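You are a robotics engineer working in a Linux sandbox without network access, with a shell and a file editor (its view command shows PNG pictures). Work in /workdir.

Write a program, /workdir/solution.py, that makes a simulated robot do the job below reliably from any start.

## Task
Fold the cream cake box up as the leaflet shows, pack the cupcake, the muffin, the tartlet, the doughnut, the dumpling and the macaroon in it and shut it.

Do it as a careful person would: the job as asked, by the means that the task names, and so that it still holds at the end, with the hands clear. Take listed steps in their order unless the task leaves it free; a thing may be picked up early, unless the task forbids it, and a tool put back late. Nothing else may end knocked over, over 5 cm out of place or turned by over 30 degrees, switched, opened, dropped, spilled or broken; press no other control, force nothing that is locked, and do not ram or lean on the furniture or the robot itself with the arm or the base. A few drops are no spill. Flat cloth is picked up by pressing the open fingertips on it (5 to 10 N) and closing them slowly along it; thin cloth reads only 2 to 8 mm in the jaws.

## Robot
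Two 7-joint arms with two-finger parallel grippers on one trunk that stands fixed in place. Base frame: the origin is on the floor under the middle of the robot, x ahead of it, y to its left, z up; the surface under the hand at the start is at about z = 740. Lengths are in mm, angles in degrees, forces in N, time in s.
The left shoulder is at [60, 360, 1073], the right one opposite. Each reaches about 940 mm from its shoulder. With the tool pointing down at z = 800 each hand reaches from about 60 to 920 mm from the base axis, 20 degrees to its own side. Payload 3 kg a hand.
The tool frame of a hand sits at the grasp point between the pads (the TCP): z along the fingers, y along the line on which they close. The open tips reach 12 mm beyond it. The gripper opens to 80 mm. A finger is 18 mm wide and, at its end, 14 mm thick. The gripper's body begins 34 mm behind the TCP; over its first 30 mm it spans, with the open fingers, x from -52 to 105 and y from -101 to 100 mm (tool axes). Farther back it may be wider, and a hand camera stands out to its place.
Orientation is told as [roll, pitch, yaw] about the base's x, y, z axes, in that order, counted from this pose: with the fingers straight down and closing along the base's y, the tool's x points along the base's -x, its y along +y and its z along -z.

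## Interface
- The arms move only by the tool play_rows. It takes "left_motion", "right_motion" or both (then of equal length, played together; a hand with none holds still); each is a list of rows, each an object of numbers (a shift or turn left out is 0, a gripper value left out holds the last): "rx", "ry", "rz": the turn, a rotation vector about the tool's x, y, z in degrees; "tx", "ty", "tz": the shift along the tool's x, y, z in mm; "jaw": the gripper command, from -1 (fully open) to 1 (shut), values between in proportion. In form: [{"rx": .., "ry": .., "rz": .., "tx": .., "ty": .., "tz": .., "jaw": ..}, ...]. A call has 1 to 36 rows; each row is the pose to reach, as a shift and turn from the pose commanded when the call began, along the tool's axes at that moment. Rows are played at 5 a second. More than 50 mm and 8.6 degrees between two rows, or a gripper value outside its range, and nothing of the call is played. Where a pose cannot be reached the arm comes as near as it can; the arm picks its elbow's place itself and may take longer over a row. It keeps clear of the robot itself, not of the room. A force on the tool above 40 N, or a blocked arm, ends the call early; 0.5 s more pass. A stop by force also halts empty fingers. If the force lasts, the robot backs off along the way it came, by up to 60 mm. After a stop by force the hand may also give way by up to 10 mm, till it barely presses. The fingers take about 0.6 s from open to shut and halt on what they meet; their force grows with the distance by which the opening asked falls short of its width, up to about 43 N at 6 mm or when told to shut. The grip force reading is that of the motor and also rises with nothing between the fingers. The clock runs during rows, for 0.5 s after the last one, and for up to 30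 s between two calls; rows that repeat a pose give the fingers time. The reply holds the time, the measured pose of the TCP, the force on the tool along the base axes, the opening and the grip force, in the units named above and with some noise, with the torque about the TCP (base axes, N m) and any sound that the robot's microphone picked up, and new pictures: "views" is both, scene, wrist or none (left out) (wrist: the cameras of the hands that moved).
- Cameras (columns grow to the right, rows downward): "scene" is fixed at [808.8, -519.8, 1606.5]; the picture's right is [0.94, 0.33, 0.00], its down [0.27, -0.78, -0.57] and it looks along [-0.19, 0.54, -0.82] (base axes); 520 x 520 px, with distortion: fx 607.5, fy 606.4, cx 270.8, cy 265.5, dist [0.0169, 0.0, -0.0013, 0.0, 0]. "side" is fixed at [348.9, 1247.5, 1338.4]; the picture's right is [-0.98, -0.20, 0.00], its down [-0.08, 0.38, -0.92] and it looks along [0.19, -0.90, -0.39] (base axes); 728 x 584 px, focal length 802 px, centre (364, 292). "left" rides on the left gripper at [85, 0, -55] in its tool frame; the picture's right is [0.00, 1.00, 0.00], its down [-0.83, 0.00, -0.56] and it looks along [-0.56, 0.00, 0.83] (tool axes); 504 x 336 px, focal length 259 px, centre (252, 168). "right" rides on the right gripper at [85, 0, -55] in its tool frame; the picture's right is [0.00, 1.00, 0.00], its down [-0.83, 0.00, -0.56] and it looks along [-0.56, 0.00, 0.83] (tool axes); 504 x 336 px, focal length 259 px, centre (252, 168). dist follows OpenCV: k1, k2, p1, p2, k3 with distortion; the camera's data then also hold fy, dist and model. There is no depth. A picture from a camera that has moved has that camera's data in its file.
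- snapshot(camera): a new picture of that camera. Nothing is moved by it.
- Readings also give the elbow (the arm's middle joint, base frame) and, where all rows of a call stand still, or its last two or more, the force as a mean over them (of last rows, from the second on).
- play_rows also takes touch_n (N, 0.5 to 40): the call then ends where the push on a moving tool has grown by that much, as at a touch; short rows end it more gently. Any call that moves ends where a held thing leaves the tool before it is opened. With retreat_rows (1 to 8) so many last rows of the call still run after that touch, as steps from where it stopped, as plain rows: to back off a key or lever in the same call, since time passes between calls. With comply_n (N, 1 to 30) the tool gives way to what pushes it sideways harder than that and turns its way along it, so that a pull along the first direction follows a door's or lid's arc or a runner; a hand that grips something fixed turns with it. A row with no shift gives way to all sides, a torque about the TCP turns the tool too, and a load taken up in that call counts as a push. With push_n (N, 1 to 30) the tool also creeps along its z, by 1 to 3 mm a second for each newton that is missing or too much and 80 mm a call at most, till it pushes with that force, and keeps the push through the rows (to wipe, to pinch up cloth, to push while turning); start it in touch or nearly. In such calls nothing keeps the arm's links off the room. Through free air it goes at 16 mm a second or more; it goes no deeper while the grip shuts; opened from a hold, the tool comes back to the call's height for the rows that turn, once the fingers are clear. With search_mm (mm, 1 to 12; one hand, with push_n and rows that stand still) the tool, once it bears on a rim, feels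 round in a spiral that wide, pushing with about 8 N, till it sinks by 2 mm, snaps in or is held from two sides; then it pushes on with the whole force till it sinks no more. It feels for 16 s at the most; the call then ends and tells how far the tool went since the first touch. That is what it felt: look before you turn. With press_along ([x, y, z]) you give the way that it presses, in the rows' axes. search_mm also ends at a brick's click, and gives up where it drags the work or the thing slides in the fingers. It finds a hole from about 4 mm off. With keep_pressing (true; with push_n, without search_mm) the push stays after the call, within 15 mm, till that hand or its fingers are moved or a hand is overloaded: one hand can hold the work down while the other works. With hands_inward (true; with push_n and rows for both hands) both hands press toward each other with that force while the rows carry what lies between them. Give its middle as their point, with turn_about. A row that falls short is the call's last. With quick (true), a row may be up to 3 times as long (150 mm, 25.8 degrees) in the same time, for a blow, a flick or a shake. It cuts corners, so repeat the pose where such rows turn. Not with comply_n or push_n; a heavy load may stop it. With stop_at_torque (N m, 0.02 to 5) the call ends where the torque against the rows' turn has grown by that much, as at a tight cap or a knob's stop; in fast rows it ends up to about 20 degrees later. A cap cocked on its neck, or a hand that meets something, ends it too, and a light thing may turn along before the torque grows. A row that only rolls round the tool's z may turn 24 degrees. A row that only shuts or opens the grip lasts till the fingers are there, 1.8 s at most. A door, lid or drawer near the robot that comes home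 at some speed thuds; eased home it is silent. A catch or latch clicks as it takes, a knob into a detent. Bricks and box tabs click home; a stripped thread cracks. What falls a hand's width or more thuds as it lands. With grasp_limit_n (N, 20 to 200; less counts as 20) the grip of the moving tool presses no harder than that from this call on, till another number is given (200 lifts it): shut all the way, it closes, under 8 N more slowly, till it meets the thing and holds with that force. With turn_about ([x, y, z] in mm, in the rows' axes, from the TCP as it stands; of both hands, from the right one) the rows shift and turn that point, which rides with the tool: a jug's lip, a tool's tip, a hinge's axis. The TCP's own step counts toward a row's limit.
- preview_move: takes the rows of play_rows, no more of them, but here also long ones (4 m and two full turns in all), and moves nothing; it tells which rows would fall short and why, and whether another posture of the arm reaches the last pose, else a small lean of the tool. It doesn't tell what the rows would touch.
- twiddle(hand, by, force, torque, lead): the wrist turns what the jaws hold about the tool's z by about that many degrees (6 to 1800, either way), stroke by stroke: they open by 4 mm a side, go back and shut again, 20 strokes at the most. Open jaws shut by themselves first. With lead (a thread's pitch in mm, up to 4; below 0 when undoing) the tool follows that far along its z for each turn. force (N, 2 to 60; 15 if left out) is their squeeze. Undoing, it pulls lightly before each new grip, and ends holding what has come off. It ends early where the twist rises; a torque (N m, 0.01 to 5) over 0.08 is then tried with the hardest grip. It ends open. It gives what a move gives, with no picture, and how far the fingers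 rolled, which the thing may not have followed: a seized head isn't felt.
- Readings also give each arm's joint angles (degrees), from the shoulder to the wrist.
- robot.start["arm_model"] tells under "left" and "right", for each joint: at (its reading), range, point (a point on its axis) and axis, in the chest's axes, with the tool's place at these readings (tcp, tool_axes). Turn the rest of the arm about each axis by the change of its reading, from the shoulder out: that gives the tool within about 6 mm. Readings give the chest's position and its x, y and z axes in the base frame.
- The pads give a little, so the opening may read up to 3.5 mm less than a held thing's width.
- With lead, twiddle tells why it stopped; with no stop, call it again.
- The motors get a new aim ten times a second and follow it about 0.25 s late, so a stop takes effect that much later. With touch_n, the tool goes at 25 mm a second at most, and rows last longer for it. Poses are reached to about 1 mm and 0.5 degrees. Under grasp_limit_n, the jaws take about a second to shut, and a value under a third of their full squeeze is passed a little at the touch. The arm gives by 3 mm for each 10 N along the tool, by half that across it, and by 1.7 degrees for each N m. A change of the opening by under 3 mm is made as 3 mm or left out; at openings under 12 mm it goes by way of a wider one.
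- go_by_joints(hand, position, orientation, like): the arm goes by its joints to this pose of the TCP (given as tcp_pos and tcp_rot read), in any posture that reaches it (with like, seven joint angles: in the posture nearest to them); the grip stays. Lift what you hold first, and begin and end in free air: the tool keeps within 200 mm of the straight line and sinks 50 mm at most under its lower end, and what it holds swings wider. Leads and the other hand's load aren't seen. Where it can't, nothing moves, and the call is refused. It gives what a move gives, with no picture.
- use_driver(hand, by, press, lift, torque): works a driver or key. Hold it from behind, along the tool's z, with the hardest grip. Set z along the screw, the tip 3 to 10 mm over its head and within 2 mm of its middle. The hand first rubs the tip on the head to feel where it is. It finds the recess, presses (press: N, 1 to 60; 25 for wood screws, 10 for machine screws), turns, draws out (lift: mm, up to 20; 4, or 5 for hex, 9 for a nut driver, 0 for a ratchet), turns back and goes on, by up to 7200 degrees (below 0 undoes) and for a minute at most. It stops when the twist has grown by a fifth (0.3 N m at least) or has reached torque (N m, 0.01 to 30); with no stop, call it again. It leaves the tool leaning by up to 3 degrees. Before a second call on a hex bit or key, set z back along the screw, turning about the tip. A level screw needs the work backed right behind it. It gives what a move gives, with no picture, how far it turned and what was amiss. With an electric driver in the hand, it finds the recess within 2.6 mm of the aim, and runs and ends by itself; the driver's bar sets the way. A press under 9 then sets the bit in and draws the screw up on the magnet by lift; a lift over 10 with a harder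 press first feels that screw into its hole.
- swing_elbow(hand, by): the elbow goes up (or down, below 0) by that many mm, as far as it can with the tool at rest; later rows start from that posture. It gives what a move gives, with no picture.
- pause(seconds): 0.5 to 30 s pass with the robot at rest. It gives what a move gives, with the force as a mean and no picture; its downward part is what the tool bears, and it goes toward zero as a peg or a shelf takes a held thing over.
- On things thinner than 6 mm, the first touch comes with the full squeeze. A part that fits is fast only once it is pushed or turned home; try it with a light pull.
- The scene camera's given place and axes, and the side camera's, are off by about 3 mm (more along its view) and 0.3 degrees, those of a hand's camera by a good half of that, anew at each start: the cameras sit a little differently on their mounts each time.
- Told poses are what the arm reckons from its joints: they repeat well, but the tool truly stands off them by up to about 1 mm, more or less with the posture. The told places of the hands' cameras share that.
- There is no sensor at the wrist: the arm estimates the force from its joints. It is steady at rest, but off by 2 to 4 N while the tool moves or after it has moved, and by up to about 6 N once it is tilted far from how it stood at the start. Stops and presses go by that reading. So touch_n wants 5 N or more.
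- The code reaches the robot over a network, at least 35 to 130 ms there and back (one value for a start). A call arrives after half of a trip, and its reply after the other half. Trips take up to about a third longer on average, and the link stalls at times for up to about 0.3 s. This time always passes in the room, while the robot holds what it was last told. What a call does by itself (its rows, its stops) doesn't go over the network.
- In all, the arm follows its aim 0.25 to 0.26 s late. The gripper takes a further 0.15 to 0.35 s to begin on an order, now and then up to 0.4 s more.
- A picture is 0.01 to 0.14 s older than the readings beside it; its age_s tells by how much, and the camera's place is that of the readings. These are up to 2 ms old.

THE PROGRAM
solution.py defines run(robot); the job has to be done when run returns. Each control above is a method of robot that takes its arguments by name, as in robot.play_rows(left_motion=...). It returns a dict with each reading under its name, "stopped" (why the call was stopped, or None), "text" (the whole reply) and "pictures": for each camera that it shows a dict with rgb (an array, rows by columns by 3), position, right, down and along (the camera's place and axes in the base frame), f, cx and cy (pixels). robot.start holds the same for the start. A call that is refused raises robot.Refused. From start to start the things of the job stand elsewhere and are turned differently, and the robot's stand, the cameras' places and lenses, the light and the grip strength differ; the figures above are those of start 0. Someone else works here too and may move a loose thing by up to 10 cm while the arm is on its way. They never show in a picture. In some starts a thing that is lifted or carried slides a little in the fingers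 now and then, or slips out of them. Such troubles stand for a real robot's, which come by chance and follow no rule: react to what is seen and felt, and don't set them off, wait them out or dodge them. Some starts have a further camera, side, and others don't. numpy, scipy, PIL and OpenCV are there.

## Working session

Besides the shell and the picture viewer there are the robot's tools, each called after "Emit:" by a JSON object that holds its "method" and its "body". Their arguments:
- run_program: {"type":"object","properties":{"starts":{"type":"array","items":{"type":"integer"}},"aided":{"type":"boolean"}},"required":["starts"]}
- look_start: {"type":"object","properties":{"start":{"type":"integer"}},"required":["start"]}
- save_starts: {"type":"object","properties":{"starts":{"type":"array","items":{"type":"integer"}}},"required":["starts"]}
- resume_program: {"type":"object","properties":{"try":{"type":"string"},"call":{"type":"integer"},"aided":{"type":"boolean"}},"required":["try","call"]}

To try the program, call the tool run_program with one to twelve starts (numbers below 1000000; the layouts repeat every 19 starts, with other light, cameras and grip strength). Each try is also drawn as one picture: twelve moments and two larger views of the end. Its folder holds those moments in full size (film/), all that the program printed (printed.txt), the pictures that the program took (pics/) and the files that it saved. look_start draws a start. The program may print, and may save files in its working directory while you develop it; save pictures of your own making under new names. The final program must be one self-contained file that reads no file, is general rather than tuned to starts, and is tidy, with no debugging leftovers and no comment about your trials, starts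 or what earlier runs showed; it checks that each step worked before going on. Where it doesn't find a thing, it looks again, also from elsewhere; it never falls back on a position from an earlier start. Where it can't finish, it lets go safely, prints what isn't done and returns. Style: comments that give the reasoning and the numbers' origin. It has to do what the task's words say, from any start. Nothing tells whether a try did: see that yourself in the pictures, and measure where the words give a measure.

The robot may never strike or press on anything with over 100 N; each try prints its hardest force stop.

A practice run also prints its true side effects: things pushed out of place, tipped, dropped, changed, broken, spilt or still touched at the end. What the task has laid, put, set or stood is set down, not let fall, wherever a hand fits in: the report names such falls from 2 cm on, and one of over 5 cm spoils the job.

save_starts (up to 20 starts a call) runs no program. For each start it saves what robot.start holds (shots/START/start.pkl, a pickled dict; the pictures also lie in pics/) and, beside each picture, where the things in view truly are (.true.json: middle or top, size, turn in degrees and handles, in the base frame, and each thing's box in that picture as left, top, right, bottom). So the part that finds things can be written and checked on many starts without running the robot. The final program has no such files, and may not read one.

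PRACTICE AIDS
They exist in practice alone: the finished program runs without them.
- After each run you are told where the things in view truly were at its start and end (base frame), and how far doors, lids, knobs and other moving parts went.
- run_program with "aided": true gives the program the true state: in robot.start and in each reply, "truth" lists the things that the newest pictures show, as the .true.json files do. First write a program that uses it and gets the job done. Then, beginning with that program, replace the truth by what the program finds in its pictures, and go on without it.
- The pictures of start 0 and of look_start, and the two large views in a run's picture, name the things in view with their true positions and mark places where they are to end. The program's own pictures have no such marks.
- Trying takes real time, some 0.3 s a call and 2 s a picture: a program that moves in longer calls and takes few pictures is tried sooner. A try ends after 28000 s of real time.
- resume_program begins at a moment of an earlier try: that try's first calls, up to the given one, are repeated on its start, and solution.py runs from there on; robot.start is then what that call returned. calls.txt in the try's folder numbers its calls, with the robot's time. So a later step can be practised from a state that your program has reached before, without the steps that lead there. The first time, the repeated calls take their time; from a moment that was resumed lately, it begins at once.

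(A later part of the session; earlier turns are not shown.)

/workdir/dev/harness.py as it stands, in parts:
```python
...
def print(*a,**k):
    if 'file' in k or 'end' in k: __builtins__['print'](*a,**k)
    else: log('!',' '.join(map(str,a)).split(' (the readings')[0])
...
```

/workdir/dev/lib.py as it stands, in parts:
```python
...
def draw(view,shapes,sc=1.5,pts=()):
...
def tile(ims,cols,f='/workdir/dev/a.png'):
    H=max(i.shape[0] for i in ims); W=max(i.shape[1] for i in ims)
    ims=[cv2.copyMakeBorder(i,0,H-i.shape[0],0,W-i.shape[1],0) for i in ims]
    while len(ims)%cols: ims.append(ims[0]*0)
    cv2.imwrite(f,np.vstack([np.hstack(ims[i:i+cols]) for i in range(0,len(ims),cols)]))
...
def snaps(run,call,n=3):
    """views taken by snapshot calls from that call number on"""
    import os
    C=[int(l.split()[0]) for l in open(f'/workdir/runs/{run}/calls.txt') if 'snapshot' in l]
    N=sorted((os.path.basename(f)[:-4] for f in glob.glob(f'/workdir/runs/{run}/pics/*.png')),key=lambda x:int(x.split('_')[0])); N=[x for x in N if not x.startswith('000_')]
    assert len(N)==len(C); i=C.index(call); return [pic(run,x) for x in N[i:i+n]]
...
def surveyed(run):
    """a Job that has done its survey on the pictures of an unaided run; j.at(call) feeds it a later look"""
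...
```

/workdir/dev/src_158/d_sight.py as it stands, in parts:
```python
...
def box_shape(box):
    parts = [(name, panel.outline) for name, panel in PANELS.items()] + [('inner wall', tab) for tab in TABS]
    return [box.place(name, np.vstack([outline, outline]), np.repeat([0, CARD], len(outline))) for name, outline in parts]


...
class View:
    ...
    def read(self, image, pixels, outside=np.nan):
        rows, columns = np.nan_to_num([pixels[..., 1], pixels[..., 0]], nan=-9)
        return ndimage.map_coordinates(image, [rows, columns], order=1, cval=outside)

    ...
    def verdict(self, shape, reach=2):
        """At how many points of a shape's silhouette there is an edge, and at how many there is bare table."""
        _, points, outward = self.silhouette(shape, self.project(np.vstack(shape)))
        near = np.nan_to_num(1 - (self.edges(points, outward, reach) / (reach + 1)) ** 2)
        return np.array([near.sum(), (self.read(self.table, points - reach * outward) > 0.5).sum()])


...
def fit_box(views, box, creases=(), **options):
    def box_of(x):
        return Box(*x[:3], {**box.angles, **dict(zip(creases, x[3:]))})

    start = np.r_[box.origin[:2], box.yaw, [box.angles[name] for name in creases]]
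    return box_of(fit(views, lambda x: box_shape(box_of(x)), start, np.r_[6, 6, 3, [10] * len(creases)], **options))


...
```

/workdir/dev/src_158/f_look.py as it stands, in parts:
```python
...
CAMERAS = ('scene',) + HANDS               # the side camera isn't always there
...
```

```bash
cd /workdir && cat src/d_sight.py
```

```text
# ---------------------------------------------------------------------------- seeing
# Everything is found by its silhouette against the green table. A shape is a list of convex
# parts, each given by its corners; a placing is x, y and yaw.
PASTRIES = 6
CUP = 23.0             # radius of the pastries' paper cups at their rim
CUP_HEIGHT = 22.0
# How far a camera may sit from where it is said to: mm and degrees, in its own axes.
MOUNT_SPREAD = {True: [1.7, 1.7, 2.5, 0.17, 0.17, 0.17], False: [3, 3, 6, 0.3, 0.3, 0.3]}


def circle(radius, z, count=24):
    c, s = cos_sin(np.arange(count) * 360 / count)
    return np.c_[radius * c, radius * s, np.full(count, z)]


def placed(points, x, y, yaw=0.0):
    return points @ turn(UP, yaw).T + [x, y, TABLE]


def grid(*axes):
    return np.stack(np.meshgrid(*axes, indexing='ij'), -1).reshape(-1, len(axes)).astype(float)


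def board(rise, across):
    """Points on the leaflet, which leans back from the middle of its foot."""
    rise, across = grid(rise, across).T
    return np.c_[rise * 153, across * 212.5, rise * 265]


def box_shape(box):
    parts = [(name, panel.outline) for name, panel in PANELS.items()] + [('inner wall', tab) for tab in TABS]
    return [box.place(name, np.vstack([outline, outline]), np.repeat([0, CARD], len(outline))) for name, outline in parts]


def pastry_shape(x, y):
    return [placed(np.vstack([circle(17.5, 0), circle(CUP, CUP_HEIGHT), circle(12, 27)]), x, y)]


class View:
    """A picture with its camera, and which of its pixels show the table."""

    def __init__(self, name, picture, mount):
        self.name, self.picture, self.mount = name, picture, mount
        self.axes = np.array([picture[k] for k in ('right', 'down', 'along')], float)
        self.rgb = cv2.GaussianBlur(np.asarray(picture['rgb'], np.float32), (0, 0), 0.7) + 2
        red, green, blue = np.moveaxis(self.rgb, 2, 0)
        # Each camera has its own colour cast, so the table's tint is taken from the picture. On the
        # log scale of green over red, white things lie 0.25 below it and the table's shadows 0.08.
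        tint, warmth = np.log(green / red), np.log(green / blue)
        likely = (tint + warmth > 0.36) & (tint > 0.05) & (green > 25)
        usual = [np.median(x[likely]) if likely.mean() > 0.02 else 0.2 for x in (tint, warmth)]
        table = (tint > usual[0] - 0.12) & (abs(warmth - usual[1]) < 0.35) & (green > 18)
        # Green icing that is blurred into its white cup has the same tint, but is half as bright again.
        table &= green < 1.3 * np.percentile(np.r_[green[table], 255], 90)
        self.table = cv2.medianBlur(table.astype(np.uint8), 3).astype(np.float32)
        # About 0 on card in any light, and linear in a blend of colours, so blur doesn't shift its steps.
        self.greenness = green - np.exp(usual[0] - 0.28) * red

    def project(self, points, mount=None):
        """Pixels of points in the base frame; those behind the lens get NaN."""
        mount = self.mount if mount is None else mount
        d = ((points - self.picture['position']) @ self.axes.T - mount[:3]) @ turn(mount[3:], np.linalg.norm(mount[3:]))
        depth = np.where(d[..., 2] > 15, d[..., 2], np.nan)
        x, y = d[..., 0] / depth, d[..., 1] / depth
        if self.picture.get('dist') is not None:
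            k1, k2, p1, p2, k3 = self.picture['dist']
            r = np.minimum(x * x + y * y, 1)
            grow = 1 + r * (k1 + r * (k2 + r * k3)) + 2 * (p1 * y + p2 * x)
            x, y = x * grow + p2 * r, y * grow + p1 * r
        f = self.picture['f']
        return np.stack([f * x + self.picture['cx'], (self.picture.get('fy') or f) * y + self.picture['cy']], -1) - 0.5

    def read(self, image, pixels, outside=np.nan):
        rows, columns = np.nan_to_num([pixels[..., 1], pixels[..., 0]], nan=-9)
        return ndimage.map_coordinates(image, [rows, columns], order=1, cval=outside)

    def silhouette(self, shape, pixels):
        """Points round a shape, as mixes of two corners each and as pixels, and a step outward from each
        of them. That step is a pixel, or 0.75 mm for what is close to the lens."""
        cover, edges = np.zeros(self.table.shape, np.float32), [np.zeros((0, 2), int)]
        for part in np.split(np.arange(len(pixels)), np.cumsum([len(part) for part in shape])[:-1]):
            if np.isfinite(pixels[part]).all():
                hull = part[cv2.convexHull(pixels[part].astype(np.float32), returnPoints=False).ravel()]
                cv2.fillConvexPoly(cover, np.round(8 * pixels[hull]).astype(np.int32), 1, shift=3)
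                edges.append(np.c_[hull, np.roll(hull, -1)])
        edges = np.vstack(edges)
        along = pixels[edges[:, 1]] - pixels[edges[:, 0]]
        lengths = np.linalg.norm(along, axis=1)
        ends = np.cumsum(lengths)
        way = np.arange(1, lengths.sum(), 3.0)
        i = np.searchsorted(ends, way)
        mix = np.zeros((len(i), len(pixels)))
        share = (ends[i] - way) / lengths[i]
        mix[np.arange(len(i))[:, None], edges[i]] = np.c_[share, 1 - share]
        depth = (mix @ np.vstack(shape) - self.picture['position']) @ self.axes[2]
        outward = along[i, ::-1] * [1, -1] * (np.maximum(1, 0.75 * self.picture['f'] / depth) / lengths[i])[:, None]
        points = mix @ np.nan_to_num(pixels)
        free = self.read(cover, points + 2.5 * outward) < 0.1
        return mix[free], points[free], outward[free]

    def edges(self, points, outward, reach):
        """How far from each point a thing gives way to the table; NaN if it doesn't within that reach."""
        steps = np.arange(-reach - 2, reach + 2.1, 0.5)
        table = self.read(self.table, points[:, None] + steps[:, None] * outward[:, None])
        found = (table[:, :-8] < 0.3) & (table[:, 3:-5] < 0.5) & (table[:, 4:-4] >= 0.5) & (table[:, 8:] > 0.7)
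        nearest = steps[4:-4][np.argmin(np.where(found, abs(steps[4:-4]), 99), axis=1)]
        steps = nearest[:, None] + np.arange(-2.5, 2, 0.5)
        slope = np.diff(self.read(self.greenness, points[:, None] + steps[..., None] * outward[:, None]))
        weight = np.maximum(slope, 0.01) ** 2
        return np.where(found.any(1), (weight * (steps[:, 1:] - 0.25)).sum(1) / weight.sum(1), np.nan)

    def verdict(self, shape, reach=2):
        """At how many points of a shape's silhouette there is an edge, and at how many there is bare table."""
        _, points, outward = self.silhouette(shape, self.project(np.vstack(shape)))
        near = np.nan_to_num(1 - (self.edges(points, outward, reach) / (reach + 1)) ** 2)
        return np.array([near.sum(), (self.read(self.table, points - reach * outward) > 0.5).sum()])


def agreement(views, shape, reach=2):
    return sum(view.verdict(shape, reach) for view in views) @ [1, -1]


def borne_out(views, shape, reach=4):
    edges, bare = sum(view.verdict(shape, reach) for view in views)
    return bare <= 0.15 * edges


def fit(views, shape_of, start, spread, reaches=(10, 7, 4, 3, 3), mounts=False):
    """Adjusts the numbers that make a shape, each known to about `spread`, till its silhouette lies on the
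    pictures' edges. With `mounts` the cameras' seats are adjusted too."""
    cameras = {view.name: view.mount for view in views} if mounts else {}
    count = len(start)
    spread = np.concatenate([spread] + [MOUNT_SPREAD[name in HANDS] for name in cameras])
    x = np.concatenate([start, *cameras.values()])
    start = np.r_[start, np.zeros(6 * len(cameras))]
    shape = shape_of(x[:count])

    def pixels_of(x):
        corners, seats = np.vstack(shape_of(x[:count])), dict(zip(cameras, x[count:].reshape(-1, 6)))
        return np.array([view.project(corners, seats.get(view.name)) for view in views])

    for reach in reaches:
        pixels = pixels_of(x)
        slopes = np.nan_to_num(np.stack([pixels_of(x + 0.01 * step) - pixels for step in np.eye(len(x))], -1) / 0.01)
        A, b = [np.diag(1 / spread)], [(start - x) / spread]
        for view, corners, slope in zip(views, pixels, slopes):
            mix, points, outward = view.silhouette(shape, corners)
            off = view.edges(points, outward, reach)
            # Neighbouring points err alike, so each counts little; far ones may be some other thing's edge.
            weight = np.nan_to_num(0.7 / np.sqrt(1 + (3 * off / reach) ** 2))
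            A.append(np.einsum('nk,nkp,n->np', outward, np.tensordot(mix, slope, 1), weight / (outward ** 2).sum(1)))
            b.append(np.nan_to_num(off) * weight)
        x = x + np.linalg.lstsq(np.vstack(A), np.concatenate(b), rcond=None)[0]
    for mount, seat in zip(cameras.values(), x[count:].reshape(-1, 6)):
        mount[:] = seat
    return x[:count]


def search(views, inside, outside, around, span, strictness=1):
    """The placing near `around` that puts the inside points off the table's green and the outside ones on it."""
    points = np.vstack([inside, outside])
    sign = np.r_[np.full(len(inside), -strictness / len(inside)), np.full(len(outside), 1 / len(outside))]
    step = np.array([20.0, 20.0, 8.0])
    for _ in range(3):
        xs, ys, yaws = (middle + s * np.arange(-np.ceil(w / s), np.ceil(w / s) + 1) for middle, w, s in zip(around, span, step))
        shifts = grid(xs, ys, [0])[:, None]
        scores = sum(np.array([view.read(soft, view.project(placed(points, 0, 0, yaw) + shifts), 0) @ sign for yaw in yaws])
                     for view in views for soft in [cv2.GaussianBlur(view.table, (0, 0), step[0] / 5)])
        k, i = np.unravel_index(np.argmax(scores), scores.shape)
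        around, span, step = np.r_[shifts[i, 0, :2], yaws[k]], 1.5 * step, step / 2.5
    return around


def search_box(views, box, span):
    home = Box(0, 0, 0, box.angles)
    inside, outside, footprint = [], [], []
    for name, panel in PANELS.items():
        rim = along_outline(panel.outline, 40)
        outward = np.sign(rim - panel.outline.mean(0))
        inside.append(home.place(name, rim - 5 * outward))
        outside.append(home.place(name, rim + 9 * outward))
        footprint.append(home.place(name, panel.outline)[:, :2].astype(np.float32))
    outside = [p for p in np.vstack(outside) if all(cv2.pointPolygonTest(f, tuple(p[:2]), True) < -4 for f in footprint)]
    placing = search(views, np.vstack(inside) - home.origin, outside - home.origin, [*box.origin[:2], box.yaw], span)
    return Box(*placing, box.angles)


def fit_box(views, box, creases=(), **options):
    def box_of(x):
        return Box(*x[:3], {**box.angles, **dict(zip(creases, x[3:]))})

    start = np.r_[box.origin[:2], box.yaw, [box.angles[name] for name in creases]]
    return box_of(fit(views, lambda x: box_shape(box_of(x)), start, np.r_[6, 6, 3, [10] * len(creases)], **options))


def ear_angle(views, box, name):
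    """A folded ear has card behind it, but its cut edge shows as a thin dark line."""
    outline = PANELS[name].outline
    rim = along_outline(outline, 3)
    rim = rim[(abs(rim[:, 0]) > abs(outline[:, 0]).min() + 4) & (abs(rim[:, 1]) > abs(outline[:, 1]).min() + 12)]
    angles = np.arange(24, 106, 1.5)       # outside this range lie the edges of its neighbours
    points = np.array([box.bent({name: angle}).place(name, rim) for angle in angles])
    score = 0
    for view in views:
        light = np.log(view.rgb[..., 1])
        lines = cv2.morphologyEx(light, cv2.MORPH_BLACKHAT, np.ones((5, 5), np.uint8))
        score = score + np.minimum(view.read(lines, view.project(points), 0), 0.15).mean(1)
    score = ndimage.gaussian_filter1d(score, 1.5)
    # If the silhouette says that the ear is still open, only a clear line overrules it: stray ones reach 0.03.
    return angles[np.argmax(score)] if box.angles[name] >= 25 or score.max() - np.median(score) > 0.04 else box.angles[name]


def find_leaflet(views, box):
    face = board(np.linspace(0.04, 0.96, 5), np.linspace(-0.95, 0.95, 9))
    around = np.vstack([grid([-10], np.linspace(-200, 200, 12), [0]), grid([0, 30, 60], [-222, 222], [0])])
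    placing = search(views, face, around, [*box.origin[:2] + [250, 0], 0], (200, 400, 48), 4)
    return fit(views, lambda x: [placed(board([0, 1], [-1, 1]), *x)], placing, [10, 10, 4])


def plan_view(view, z):
    """Where a picture shows table, drawn as a plan at that height, on the points of PLAN."""
    return view.read(view.table, view.project(PLAN + UP * (TABLE + z)), 0)


PLAN_STEP = 4
PLAN = grid(np.arange(150, 1150, PLAN_STEP), np.arange(-700, 900, PLAN_STEP), [0]).reshape(250, 400, 3)


def find_table(views):
    """The outline of the table top, as far as it is seen."""
    seen = np.max([ndimage.binary_opening(plan_view(view, 0) > 0.5, iterations=4) for view in views], 0)
    labels = ndimage.label(ndimage.binary_dilation(seen, iterations=8))[0] * seen
    top = PLAN[labels == 1 + np.argmax(np.bincount(labels.ravel(), minlength=2)[1:])]
    return cv2.convexHull(top[:, :2].astype(np.float32))[:, 0]


def find_pastries(views, taken, known, vacant):
    """Round things of a cup's size with table all round them, the surest first, away from the points `taken`
    by other things. Those `known` from before needn't be in sight; spots once found `vacant` need more proof."""
    radius = np.hypot(*(np.mgrid[-8:9, -8:9] * PLAN_STEP))
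    masks = [mask / mask.sum() for mask in (radius <= CUP - 10, (radius >= CUP + 2) & (radius <= CUP + 8))]
    votes = [weight * np.exp(-(np.linalg.norm(PLAN[..., :2] - p, axis=2) / width) ** 2)
             for spots, weight, width in ((known, 0.55, 10), (vacant, -0.4, 25)) for p in spots]
    for view in views:
        # A cup hides the table both from its foot's height and from its rim's.
        table = np.maximum(plan_view(view, 0), plan_view(view, CUP_HEIGHT))
        disc, ring = (cv2.filter2D(table, -1, mask, borderType=cv2.BORDER_CONSTANT) for mask in masks)
        # A corner of something large leaves 55 % of the ring free. A camera that sees bare table
        # within speaks against the spot; one whose sight is barred says nothing.
        votes.append(np.maximum(ring - 0.55, 0) / 0.45 - 3 * disc)
    score, found = np.sum(votes, 0), []
    while score.max() > 0.2 and len(found) < PASTRIES:
        p = PLAN[np.unravel_index(np.argmax(score), score.shape)]
        if np.linalg.norm((taken - p)[:, :2], axis=1).min() > CUP - 5:
            found.append(p[:2])
        score[np.linalg.norm(PLAN - p, axis=2) < 1.7 * CUP] = 0
    return found


def find_boxed(views, box, share=0.45):
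    """The pastries in the box: on a plan of it, the edges of colour run round in a circle at a cup's rim."""
    plan = grid(np.arange(-110, 111), np.arange(-90, 91), [CARD + CUP_HEIGHT]).reshape(221, 181, 3) @ box.axes.T + box.origin
    spokes = grid(np.arange(-24, 25), np.arange(-24, 25)).reshape(49, 49, 2) @ [1, 1j]
    ring, scores = (abs(abs(spokes) - 21) < 2) * np.exp(-2j * np.angle(spokes)), []
    for view in views:
        colour = np.log([view.read(channel, view.project(plan)) for channel in np.moveaxis(view.rgb, 2, 0)])
        along_u, along_v = np.nan_to_num(np.gradient(ndimage.gaussian_filter(colour, (0, 1, 1)), axis=(1, 2)))
        run = ((along_u + 1j * along_v) ** 2).sum(0)       # squared, a step up and a step down count alike
        scores.append(signal.fftconvolve(run / (abs(run) + 0.001), ring / abs(ring).sum(), 'same').real)
    score, found = (np.mean(scores, 0) + np.max(scores, 0)) / 2, []
    while score.max() > share:             # creases and shadows make up less than a third of a circle
        found.append(plan[np.unravel_index(np.argmax(score), score.shape)][:2])
        score[np.linalg.norm(plan[..., :2] - found[-1], axis=2) < 1.7 * CUP] = 0
    return found[:PASTRIES]


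def bare_share(views, points):
    """The largest share of these points through which one camera sees the table."""
    return max(view.read(view.table, view.project(points), 0).mean() for view in views)
```

```bash
cd /workdir && head -60 runs/158_start5029/calls.txt | cut -c1-100; cat > dev/t5029.py <<'E'
exec(open('/workdir/dev/lib.py').read())
run='158_start5029'
j=surveyed(run)
print(j.box.origin,j.box.yaw,j.loose,j.mounts)
C=[int(l.split()[0]) for l in open(f'/workdir/runs/{run}/calls.txt') if 'snapshot' in l]
print(C[:20])
V=snaps(run,C[6],2)
for v in V: v.mount=j.mounts[v.name]
b=fit_box(V,j.box); print(b.origin,b.yaw,[v.verdict(box_shape(b),7) for v in V])
ims=[]
for v in j.V[:1]+V:
    ims.append(draw(v,[box_shape(j.box)],1.2))
for v in j.V[:1]+V:
    ims.append(cv2.resize(cv2.cvtColor((v.table*255).astype(np.uint8),cv2.COLOR_GRAY2BGR),None,fx=1.2,fy=1.2))
tile(ims,3)
E
python3 dev/t5029.py
```

```text
1 3.9 s preview_move
2 6.3 s play_rows
3 10.3 s play_rows
4 11.4 s pause
5 11.5 s snapshot
6 11.6 s snapshot
7 11.7 s snapshot
8 11.9 s preview_move
9 15.6 s play_rows
10 20.4 s play_rows
11 21.4 s pause
12 21.5 s snapshot
13 21.6 s snapshot
14 21.7 s snapshot
15 32.4 s preview_move
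16 37.9 s play_rows
17 38.0 s preview_move
18 41.7 s play_rows
19 41.7 s snapshot
20 41.9 s snapshot
21 42.1 s preview_move
22 45.9 s play_rows
23 51.5 s play_rows
24 52.6 s pause
25 52.7 s snapshot
26 52.8 s snapshot
27 52.9 s snapshot
28 54.6 s preview_move
29 60.4 s play_rows
30 60.5 s preview_move
31 64.1 s play_rows
32 64.2 s snapshot
33 64.2 s snapshot
34 72.1 s play_rows
35 79.5 s play_rows
36 79.6 s preview_move
37 83.7 s play_rows
38 89.8 s play_rows
39 90.8 s pause
40 91.0 s snapshot
41 91.1 s snapshot
42 91.2 s snapshot
43 92.9 s preview_move
44 98.9 s play_rows
45 99.0 s preview_move
46 102.6 s play_rows
47 102.7 s snapshot
48 102.9 s snapshot
49 103.1 s preview_move
50 106.9 s play_rows
51 112.7 s play_rows
52 113.8 s pause
53 113.8 s snapshot
54 113.9 s snapshot
55 114.0 s snapshot
56 116.0 s preview_move
57 116.1 s preview_move
58 122.9 s play_rows
59 126.3 s play_rows
60 126.4 s preview_move
[542.1 264.2 740. ] 19.581734195069316 [array([630.,  -8.]), array([482.,  44.]), array([ 670., -116.]), array([ 754., -136.]), array([762.,  52.]), array([ 562., -160.])] {'scene': array([-1.7,  1.1,  6.9, -0.1, -0. ,  0. ]), 'left': array([-1. ,  0.1, -1. ,  0.3, -0.1,  0. ]), 'right': array([-1.8, -1.6,  5.8,  0.1,  0.2,  0.1])}
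[5, 6, 7, 12, 13, 14, 19, 20, 25, 26, 27, 32, 33, 40, 41, 42, 47, 48, 53, 54]
[541.  264.3 740. ] 19.86734629519426 [array([95.7, 94. ]), array([191.3,   0. ])]
```

View /workdir/dev/a.png

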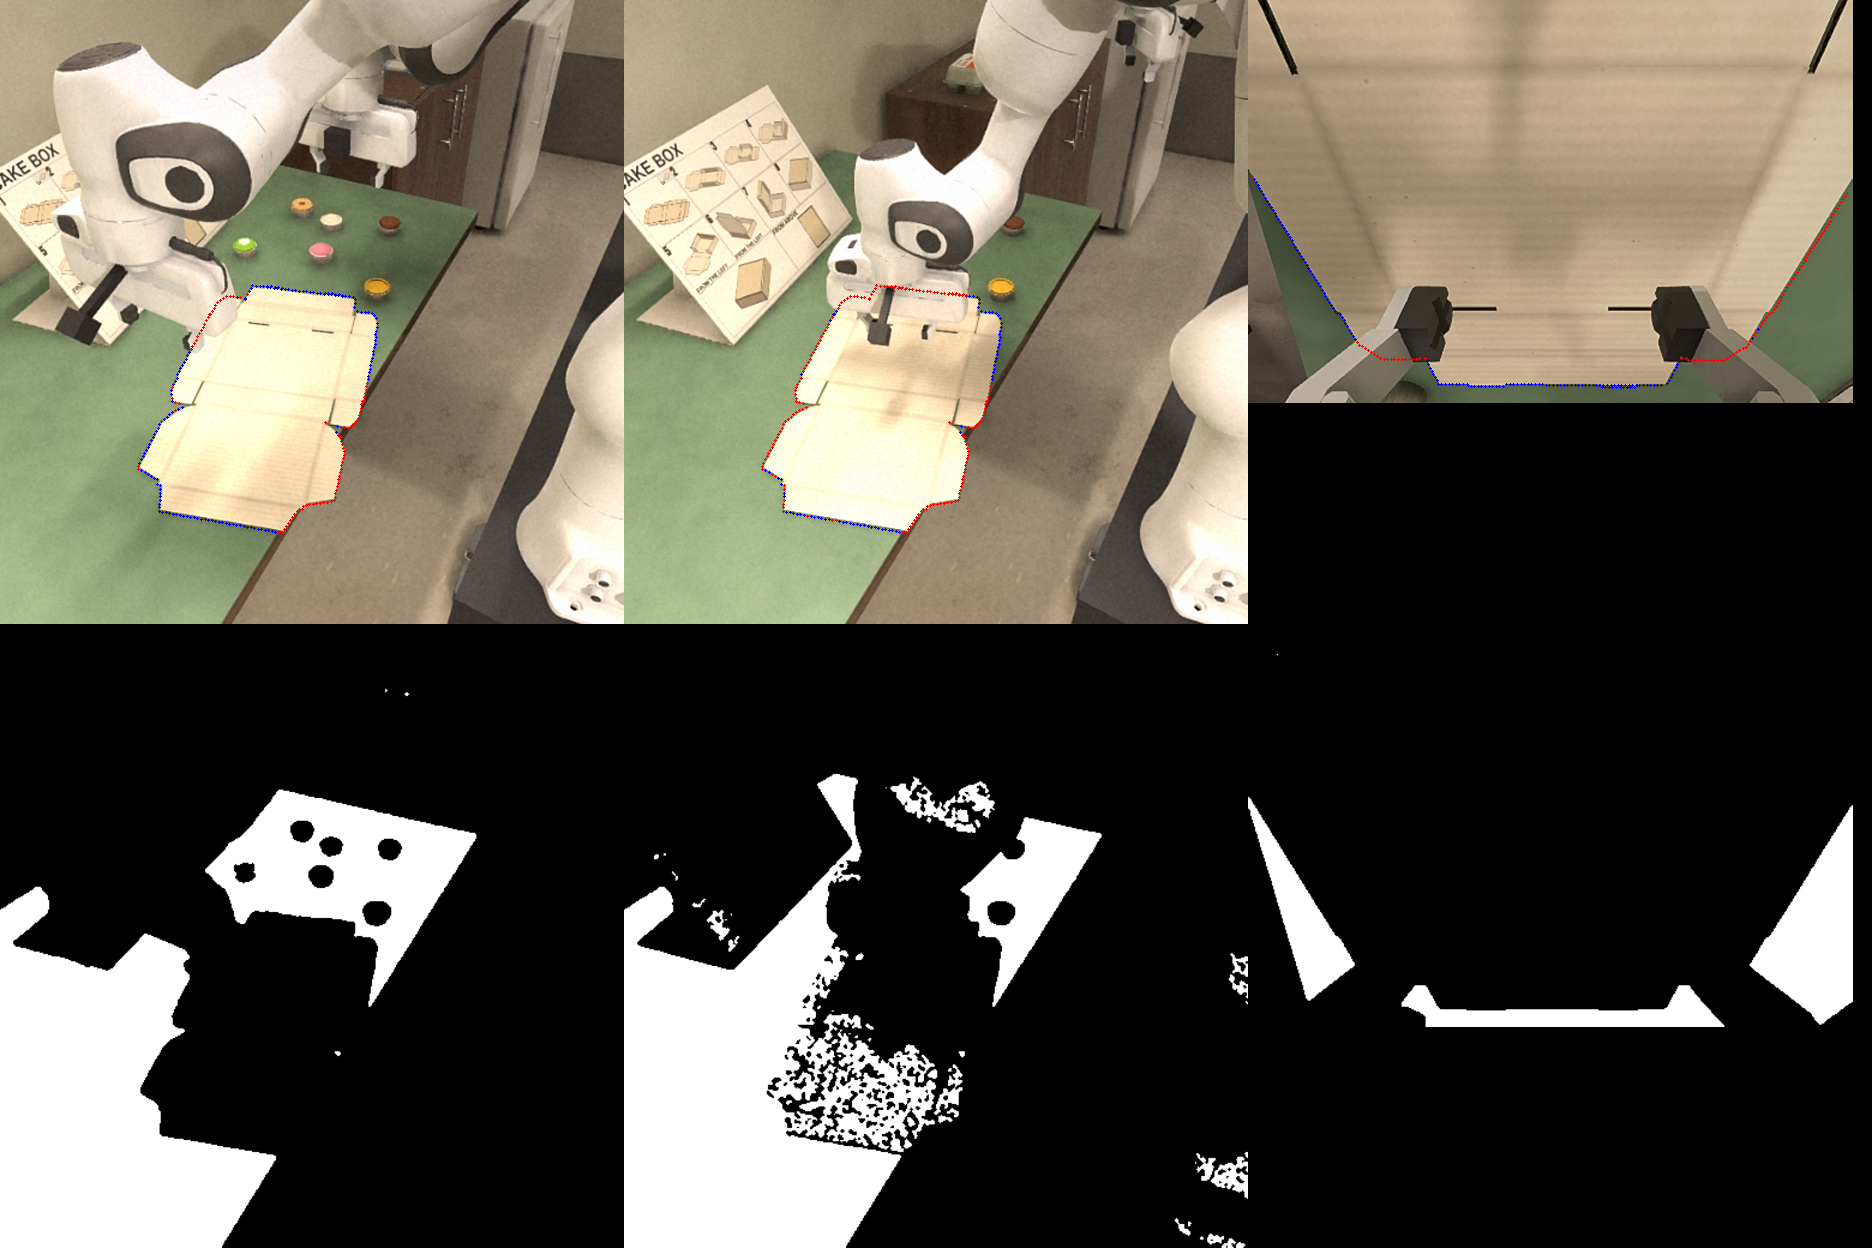

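```bash
cd /workdir && cat > dev/tcast.py <<'E'
exec(open('/workdir/dev/lib.py').read())
seen={}
for f in sorted(glob.glob('/workdir/runs/*_start*/pics/000_scene.png'))+sorted(glob.glob('/workdir/shots/*/pics/000_scene.png')):
    d=f.split('/')[-3]; n=int(d.split('start')[-1]); seen[n]=f
R=[]
for n,f in sorted(seen.items()):
    row=[n]
    for c in CAMERAS:
        rgb=cv2.GaussianBlur(cv2.imread(f.replace('scene',c))[...,::-1].astype(np.float32),(0,0),.7)+2
        r,g,b=np.moveaxis(rgb,2,0); t,w=np.log(g/r),np.log(g/b)
        L=(t+w>.36)&(t>.05)&(g>25)
        row+=[np.median(t[L]),np.median(w[L]),np.percentile(r[L],99),np.percentile(g[L],99),L.mean(),(r>245).mean()] if L.any() else [np.nan]*6
    R.append(row)
R=np.array(R); np.set_printoptions(precision=3); print(len(R))
for i,c in enumerate(CAMERAS):
    X=R[:,1+6*i:7+6*i]; print(c); print(np.nanpercentile(X,[0,2,10,50,90,98,100],axis=0)); print(R[np.argsort(X[:,0])[:8],0],np.sort(X[:,0])[:8])
E
python3 dev/tcast.py
```

```text
147
scene
[[  0.121   0.123  89.382 109.284   0.102   0.   ]
 [  0.138   0.165  90.73  113.694   0.171   0.   ]
 [  0.161   0.197  99.551 123.231   0.209   0.   ]
 [  0.211   0.25  116.813 141.94    0.245   0.012]
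 [  0.258   0.301 132.867 160.15    0.32    0.093]
 [  0.277   0.321 153.998 177.405   0.374   0.183]
 [  0.309   0.334 181.859 201.147   0.502   0.199]]
[5029.  454.  453.  448.  242.   13.  426.  220.] [0.121 0.122 0.131 0.138 0.139 0.14  0.142 0.143]
left
[[  0.134   0.154  75.24   92.409   0.248   0.   ]
 [  0.138   0.166  82.174  98.113   0.266   0.   ]
 [  0.17    0.198  88.236 107.846   0.342   0.   ]
 [  0.216   0.253 100.829 125.557   0.391   0.   ]
 [  0.255   0.302 123.302 158.766   0.446   0.025]
 [  0.282   0.326 130.797 179.509   0.48    0.168]
 [  0.304   0.363 136.204 198.693   0.531   0.197]]
[ 458.  101. 5028.  410. 5029.  400.  305.  211.] [0.134 0.134 0.137 0.138 0.142 0.144 0.147 0.147]
right
[[  0.125   0.154  89.873 108.054   0.314   0.   ]
 [  0.149   0.166  93.163 113.252   0.355   0.   ]
 [  0.163   0.198 102.799 127.794   0.386   0.   ]
 [  0.212   0.251 121.21  150.894   0.469   0.002]
 [  0.258   0.303 142.073 178.679   0.557   0.063]
 [  0.279   0.335 162.917 199.445   0.618   0.096]
 [  0.313   0.367 176.127 215.8     0.641   0.118]]
[  13.  453. 5032. 5023. 5030. 5029.  221.  401.] [0.125 0.139 0.148 0.149 0.153 0.156 0.156 0.157]
```

```bash
cd /workdir && cat src/j_job.py src/z_run.py; grep -n "pastry has been moved" -B12 -A4 src/*.py
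```

```text
# ---------------------------------------------------------------------------- the job
class Job(Shutter):
    def keep_looking(self, look):
        for _ in range(3):
            try:
                return look()
            except Setback as setback:
                print('Looking again:', setback)
        raise Unfinished('the work cannot be seen')

    def attempt(self, stroke, *arguments):
        try:
            stroke(*arguments)
        except Setback as setback:
            print('Setback:', setback)
        self.keep_looking(self.look)

    def until(self, done, what, stroke, *arguments, tries=12):
        """Repeats a stroke until it is seen to have worked."""
        for _ in range(tries):
            if not done():
                self.attempt(stroke, *arguments)
        if not done():
            raise Unfinished(what)

    def fold(self, name, enough, stroke, *arguments):
        self.until(lambda: self.box.angles[name] >= enough, f'the {name} does not stay folded', stroke, *arguments)

    def withdraw(self):
        """Lets go, and takes each hand straight up as far as it will go."""
        for hand in HANDS:
            with suppress(Setback):
                pose = self.aim[hand]._replace(w=min(80, self.pose(hand).w + 8))
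                self.move(hand, [pose] * 4 + [at_height(pose, max(pose.p[2], TABLE + 230))], 10)

    def make_room(self):
        for _ in range(3):
            placing = next(self.placings(1.5), None)
            if placing is None:
                break
            self.attempt(self.slide, placing)

    def fold_up(self):
        if self.box.angles['front wall'] < 80:
            self.make_room()
            # A side that stands would be in the way of the hand that holds while the other one is lifted.
            for enough, name in product((18, 77), ('right side', 'left side')):
                self.fold(name, enough, self.fold_side, name)
                if 77 <= self.box.angles[name] < 84:        # leaning out, it would hold its ears up into the inner wall's way
                    self.attempt(self.fold_side, name)
            # Ears left a little open are pushed home by their wall and so lie close against it.
            for (end, rest), side in product((('front', 77), ('back', 84)), HANDS):
                self.fold(f'{side} {end} ear', rest - 15, self.fold_ear, f'{side} {end} ear', rest)
            self.until(self.locked, 'the front wall does not lock', self.fold_front, tries=18)
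        self.make_room()
        # A wing that leans out by over 5 degrees lands on the side's edge, and its angle is seen to 3 degrees.
        for side in HANDS:
            self.fold(side + ' lid wing', 88, self.fold_on_lid, side + ' lid wing')
        # The lid has no catch. It is held by its flap's spring against the inner wall, so that is bent only half way.
        self.fold('lid flap', 30, self.fold_on_lid, 'lid flap')
        # Let go at once, the lid falls back far enough to be out of the way of the packing.
        self.until(lambda: self.box.slope() > 30, 'the lid does not rise', self.raise_lid, 102, 0.5)

    def pack(self):
        self.until(lambda: len(self.boxed) == PASTRIES, 'some pastries are not in the box', self.pack_one, tries=3 * PASTRIES)

    def shut(self):
        # Held well past upright, both creases take a set, which leaves less spring for the flap to hold.
        for _ in range(3):
            if self.box.slope() < 56:
                self.attempt(self.raise_lid, 134, 4)
        self.until(lambda: self.box.slope() > 178, 'the lid does not stay shut', self.shut_lid, tries=4)


def run(robot):
    job = Job(robot)
    steps = [('folding the box', job.fold_up), ('packing the pastries', job.pack), ('shutting the lid', job.shut)]
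    try:
        job.keep_looking(job.survey)
        while steps:
            steps[0][1]()
            steps.pop(0)
        print('The box is folded, packed and shut.')
    except Exception as reason:             # whatever has gone wrong, the hands are to end clear of the work
        print(f'Not done, since {reason}:', ', '.join(name for name, _ in steps))
    job.withdraw()
src/g_fold.py-234-
src/g_fold.py-235-    def set_up(self, strokes, moving, pair_cost, holds=None):
src/g_fold.py-236-        """Pins the card with one hand and brings the other one over the start of the best stroke."""
src/g_fold.py-237-        boxes = [self.box.bent(self.part_way(moving, k)) for k in (0, 0.5, 0.75, 1)]
src/g_fold.py-238-        holds = holds or self.holds(moving)
src/g_fold.py-239-        pairs = list(islice(self.pairs(strokes, holds, pair_cost, boxes), 12))
src/g_fold.py-240-        for stroke, hold, legs, work in chain(self.rehearsed(pairs, 22), self.rehearsed(pairs, 7)):
src/g_fold.py-241-            self.follow(legs)
src/g_fold.py-242-            # An arm that holds still no longer takes its elbow out of the way.
src/g_fold.py-243-            if self.rehearse(work[1:]):
src/g_fold.py-244-                self.press(hold)
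src/g_fold.py-245-                if self.strike_off(self.confirm(stroke.hand)):
src/g_fold.py:246:                    raise Setback('a pastry has been moved')
src/g_fold.py-247-                self.guesses = [self.part_way(moving, k) for k in np.linspace(0.08, 1, 12)]
src/g_fold.py-248-                return stroke
src/g_fold.py-249-        self.find_room(strokes, holds, pair_cost, boxes)
src/g_fold.py-250-        raise Setback('the hands found no room at the ' + next(iter(moving)))
--
src/h_pack.py-63-
src/h_pack.py-64-    def centre_on(self, hand, pose):
src/h_pack.py-65-        """The pose, moved to where the hand's own camera sees the pastry."""
src/h_pack.py-66-        self.wait(0.5)
src/h_pack.py-67-        views = self.views('scene', hand)
src/h_pack.py-68-        floor = pose.p[2] - TABLE - GRIP_HEIGHT
src/h_pack.py-69-        if floor < 1:
src/h_pack.py-70-            spot = min(self.pastries_in(views), key=lambda p: np.linalg.norm(p - pose.p[:2]), default=pose.p[:2])
src/h_pack.py-71-            spot = fit(views[1:], lambda p: pastry_shape(*p), spot, [6, 6])
src/h_pack.py-72-            if np.linalg.norm(spot - pose.p[:2]) > 14 or not borne_out(views[1:], pastry_shape(*spot)):
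src/h_pack.py-73-                self.loose = apart(self.loose, pose)
src/h_pack.py-74-                self.vacant.append(pose.p[:2])
src/h_pack.py:75:                raise Setback('the pastry has been moved')
src/h_pack.py-76-            pose = pose._replace(p=np.r_[spot, pose.p[2]])
src/h_pack.py-77-            self.loose = apart(self.loose, pose) + [spot]
src/h_pack.py-78-        if self.strike_off(views):
src/h_pack.py:79:            raise Setback('another pastry has been moved')
src/h_pack.py-80-        self.avoid(apart(self.loose + self.boxed, pose))
src/h_pack.py-81-        return pose
src/h_pack.py-82-
src/h_pack.py-83-    def grip_lightly(self, hand, pose):
```

```bash
cd /workdir && for d in runs/153_* runs/158_*; do echo "== $d $(tail -1 $d/calls.txt | cut -c1-30)"; grep -v "folded, packed" $d/printed.txt | cut -c1-110 | uniq -c | grep -v "been moved"; done
```

```text
== runs/153_start5016 998 1436.4 s play_rows
      1 Setback: the hands found no room at the left side
== runs/153_start5017 1005 1616.0 s play_rows
      5 Setback: a pose was out of reach
== runs/153_start5018 887 1426.3 s play_rows
== runs/153_start5019 815 1445.1 s play_rows
== runs/153_start5020 928 1470.4 s play_rows
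      1 Setback: stopped in row 25 (left hand): the force on the tool passed its limit at 50 N (the readings are from 
== runs/153_start5021 863 1488.1 s play_rows
      1 Setback: stopped in row 6 (left hand): the force on the tool passed its limit at 42 N (the readings are from a
== runs/153_start5022 821 1408.8 s play_rows
      1 Setback: stopped in row 18 (left hand): the force on the tool passed its limit at 40 N (the readings are from 
      1 Setback: stopped in row 5 (left hand): the force on the tool passed its limit at 40 N (the readings are from a
      1 Setback: stopped in row 4 (left hand): the force on the tool passed its limit at 40 N (the readings are from a
== runs/153_start5023 844 1428.4 s play_rows
      1 Setback: stopped in row 27 (left hand): the force on the tool passed its limit at 40 N (the readings are from 
      1 Setback: stopped in row 28 (left hand): the force on the tool passed its limit at 40 N (the readings are from 
      1 Setback: stopped in row 36 (left hand): the force on the tool passed its limit at 40 N (the readings are from 
      1 Looking again: the arms were in a tangle
      1 Setback: the hands found no room at the front wall
      1 Setback: stopped in row 23 (left hand): the force on the tool passed its limit at 58 N (the readings are from 
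== runs/153_start5024 963 1661.2 s play_rows
      6 Setback: the card is not pinned
== runs/153_start5025 1016 1756.2 s play_rows
      1 Setback: the hands found no room at the right front ear
      1 Setback: a pose was out of reach
      1 Setback: stopped in row 8 (left hand): the force on the tool passed its limit at 42 N (the readings are from a
== runs/153_start5026 1159 1698.3 s play_rows
      2 Setback: the hands found no room at the left side
== runs/153_start5027 911 1626.8 s play_rows
      1 Setback: the hands found no room at the right front ear
      1 Setback: the hands found no room at the front wall
== runs/158_start5028 961 1561.2 s play_rows
      1 Setback: stopped in row 26 (left hand): the force on the tool passed its limit at 40 N (the readings are from 
      1 Setback: a pose was out of reach
      1 Looking again: the arms were in a tangle
      1 Setback: the hands found no room at the front wall
      2 Setback: a pose was out of reach
== runs/158_start5029 1365 2295.3 s play_rows
      1 Setback: stopped in row 16 (left hand): the force on the tool passed its limit at 40 N (the readings are from 
      1 Setback: the hands found no room at the right front ear
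      1 Setback: the hands found no room at the front wall
== runs/158_start5030 891 1427.5 s play_rows
== runs/158_start5031 843 1443.9 s play_rows
      1 Setback: a pose was out of reach
== runs/158_start5032 757 1271.3 s play_rows
== runs/158_start5033 1047 1408.1 s play_rows
      1 Setback: the hands found no room at the left back ear
== runs/158_start5034 787 1358.7 s play_rows
      1 Setback: stopped in row 13 (left hand): the force on the tool passed its limit at 46 N (the readings are from 
      1 Setback: the hands found no room at the right lid wing
== runs/158_start5035 878 1455.3 s play_rows
      1 Setback: the hands found no room at the left side
== runs/158_start5036 941 1501.8 s play_rows
      2 Setback: a pose was out of reach
      1 Setback: stopped in row 2 (right hand): the force on the tool passed its limit at 40 N (the readings are from 
== runs/158_start5037 929 1501.6 s play_rows
      2 Setback: a pose was out of reach
      1 Setback: stopped in row 2 (right hand): the force on the tool passed its limit at 40 N (the readings are from 
== runs/158_start5038 853 1503.1 s play_rows
== runs/158_start5039 884 1427.0 s play_rows
```

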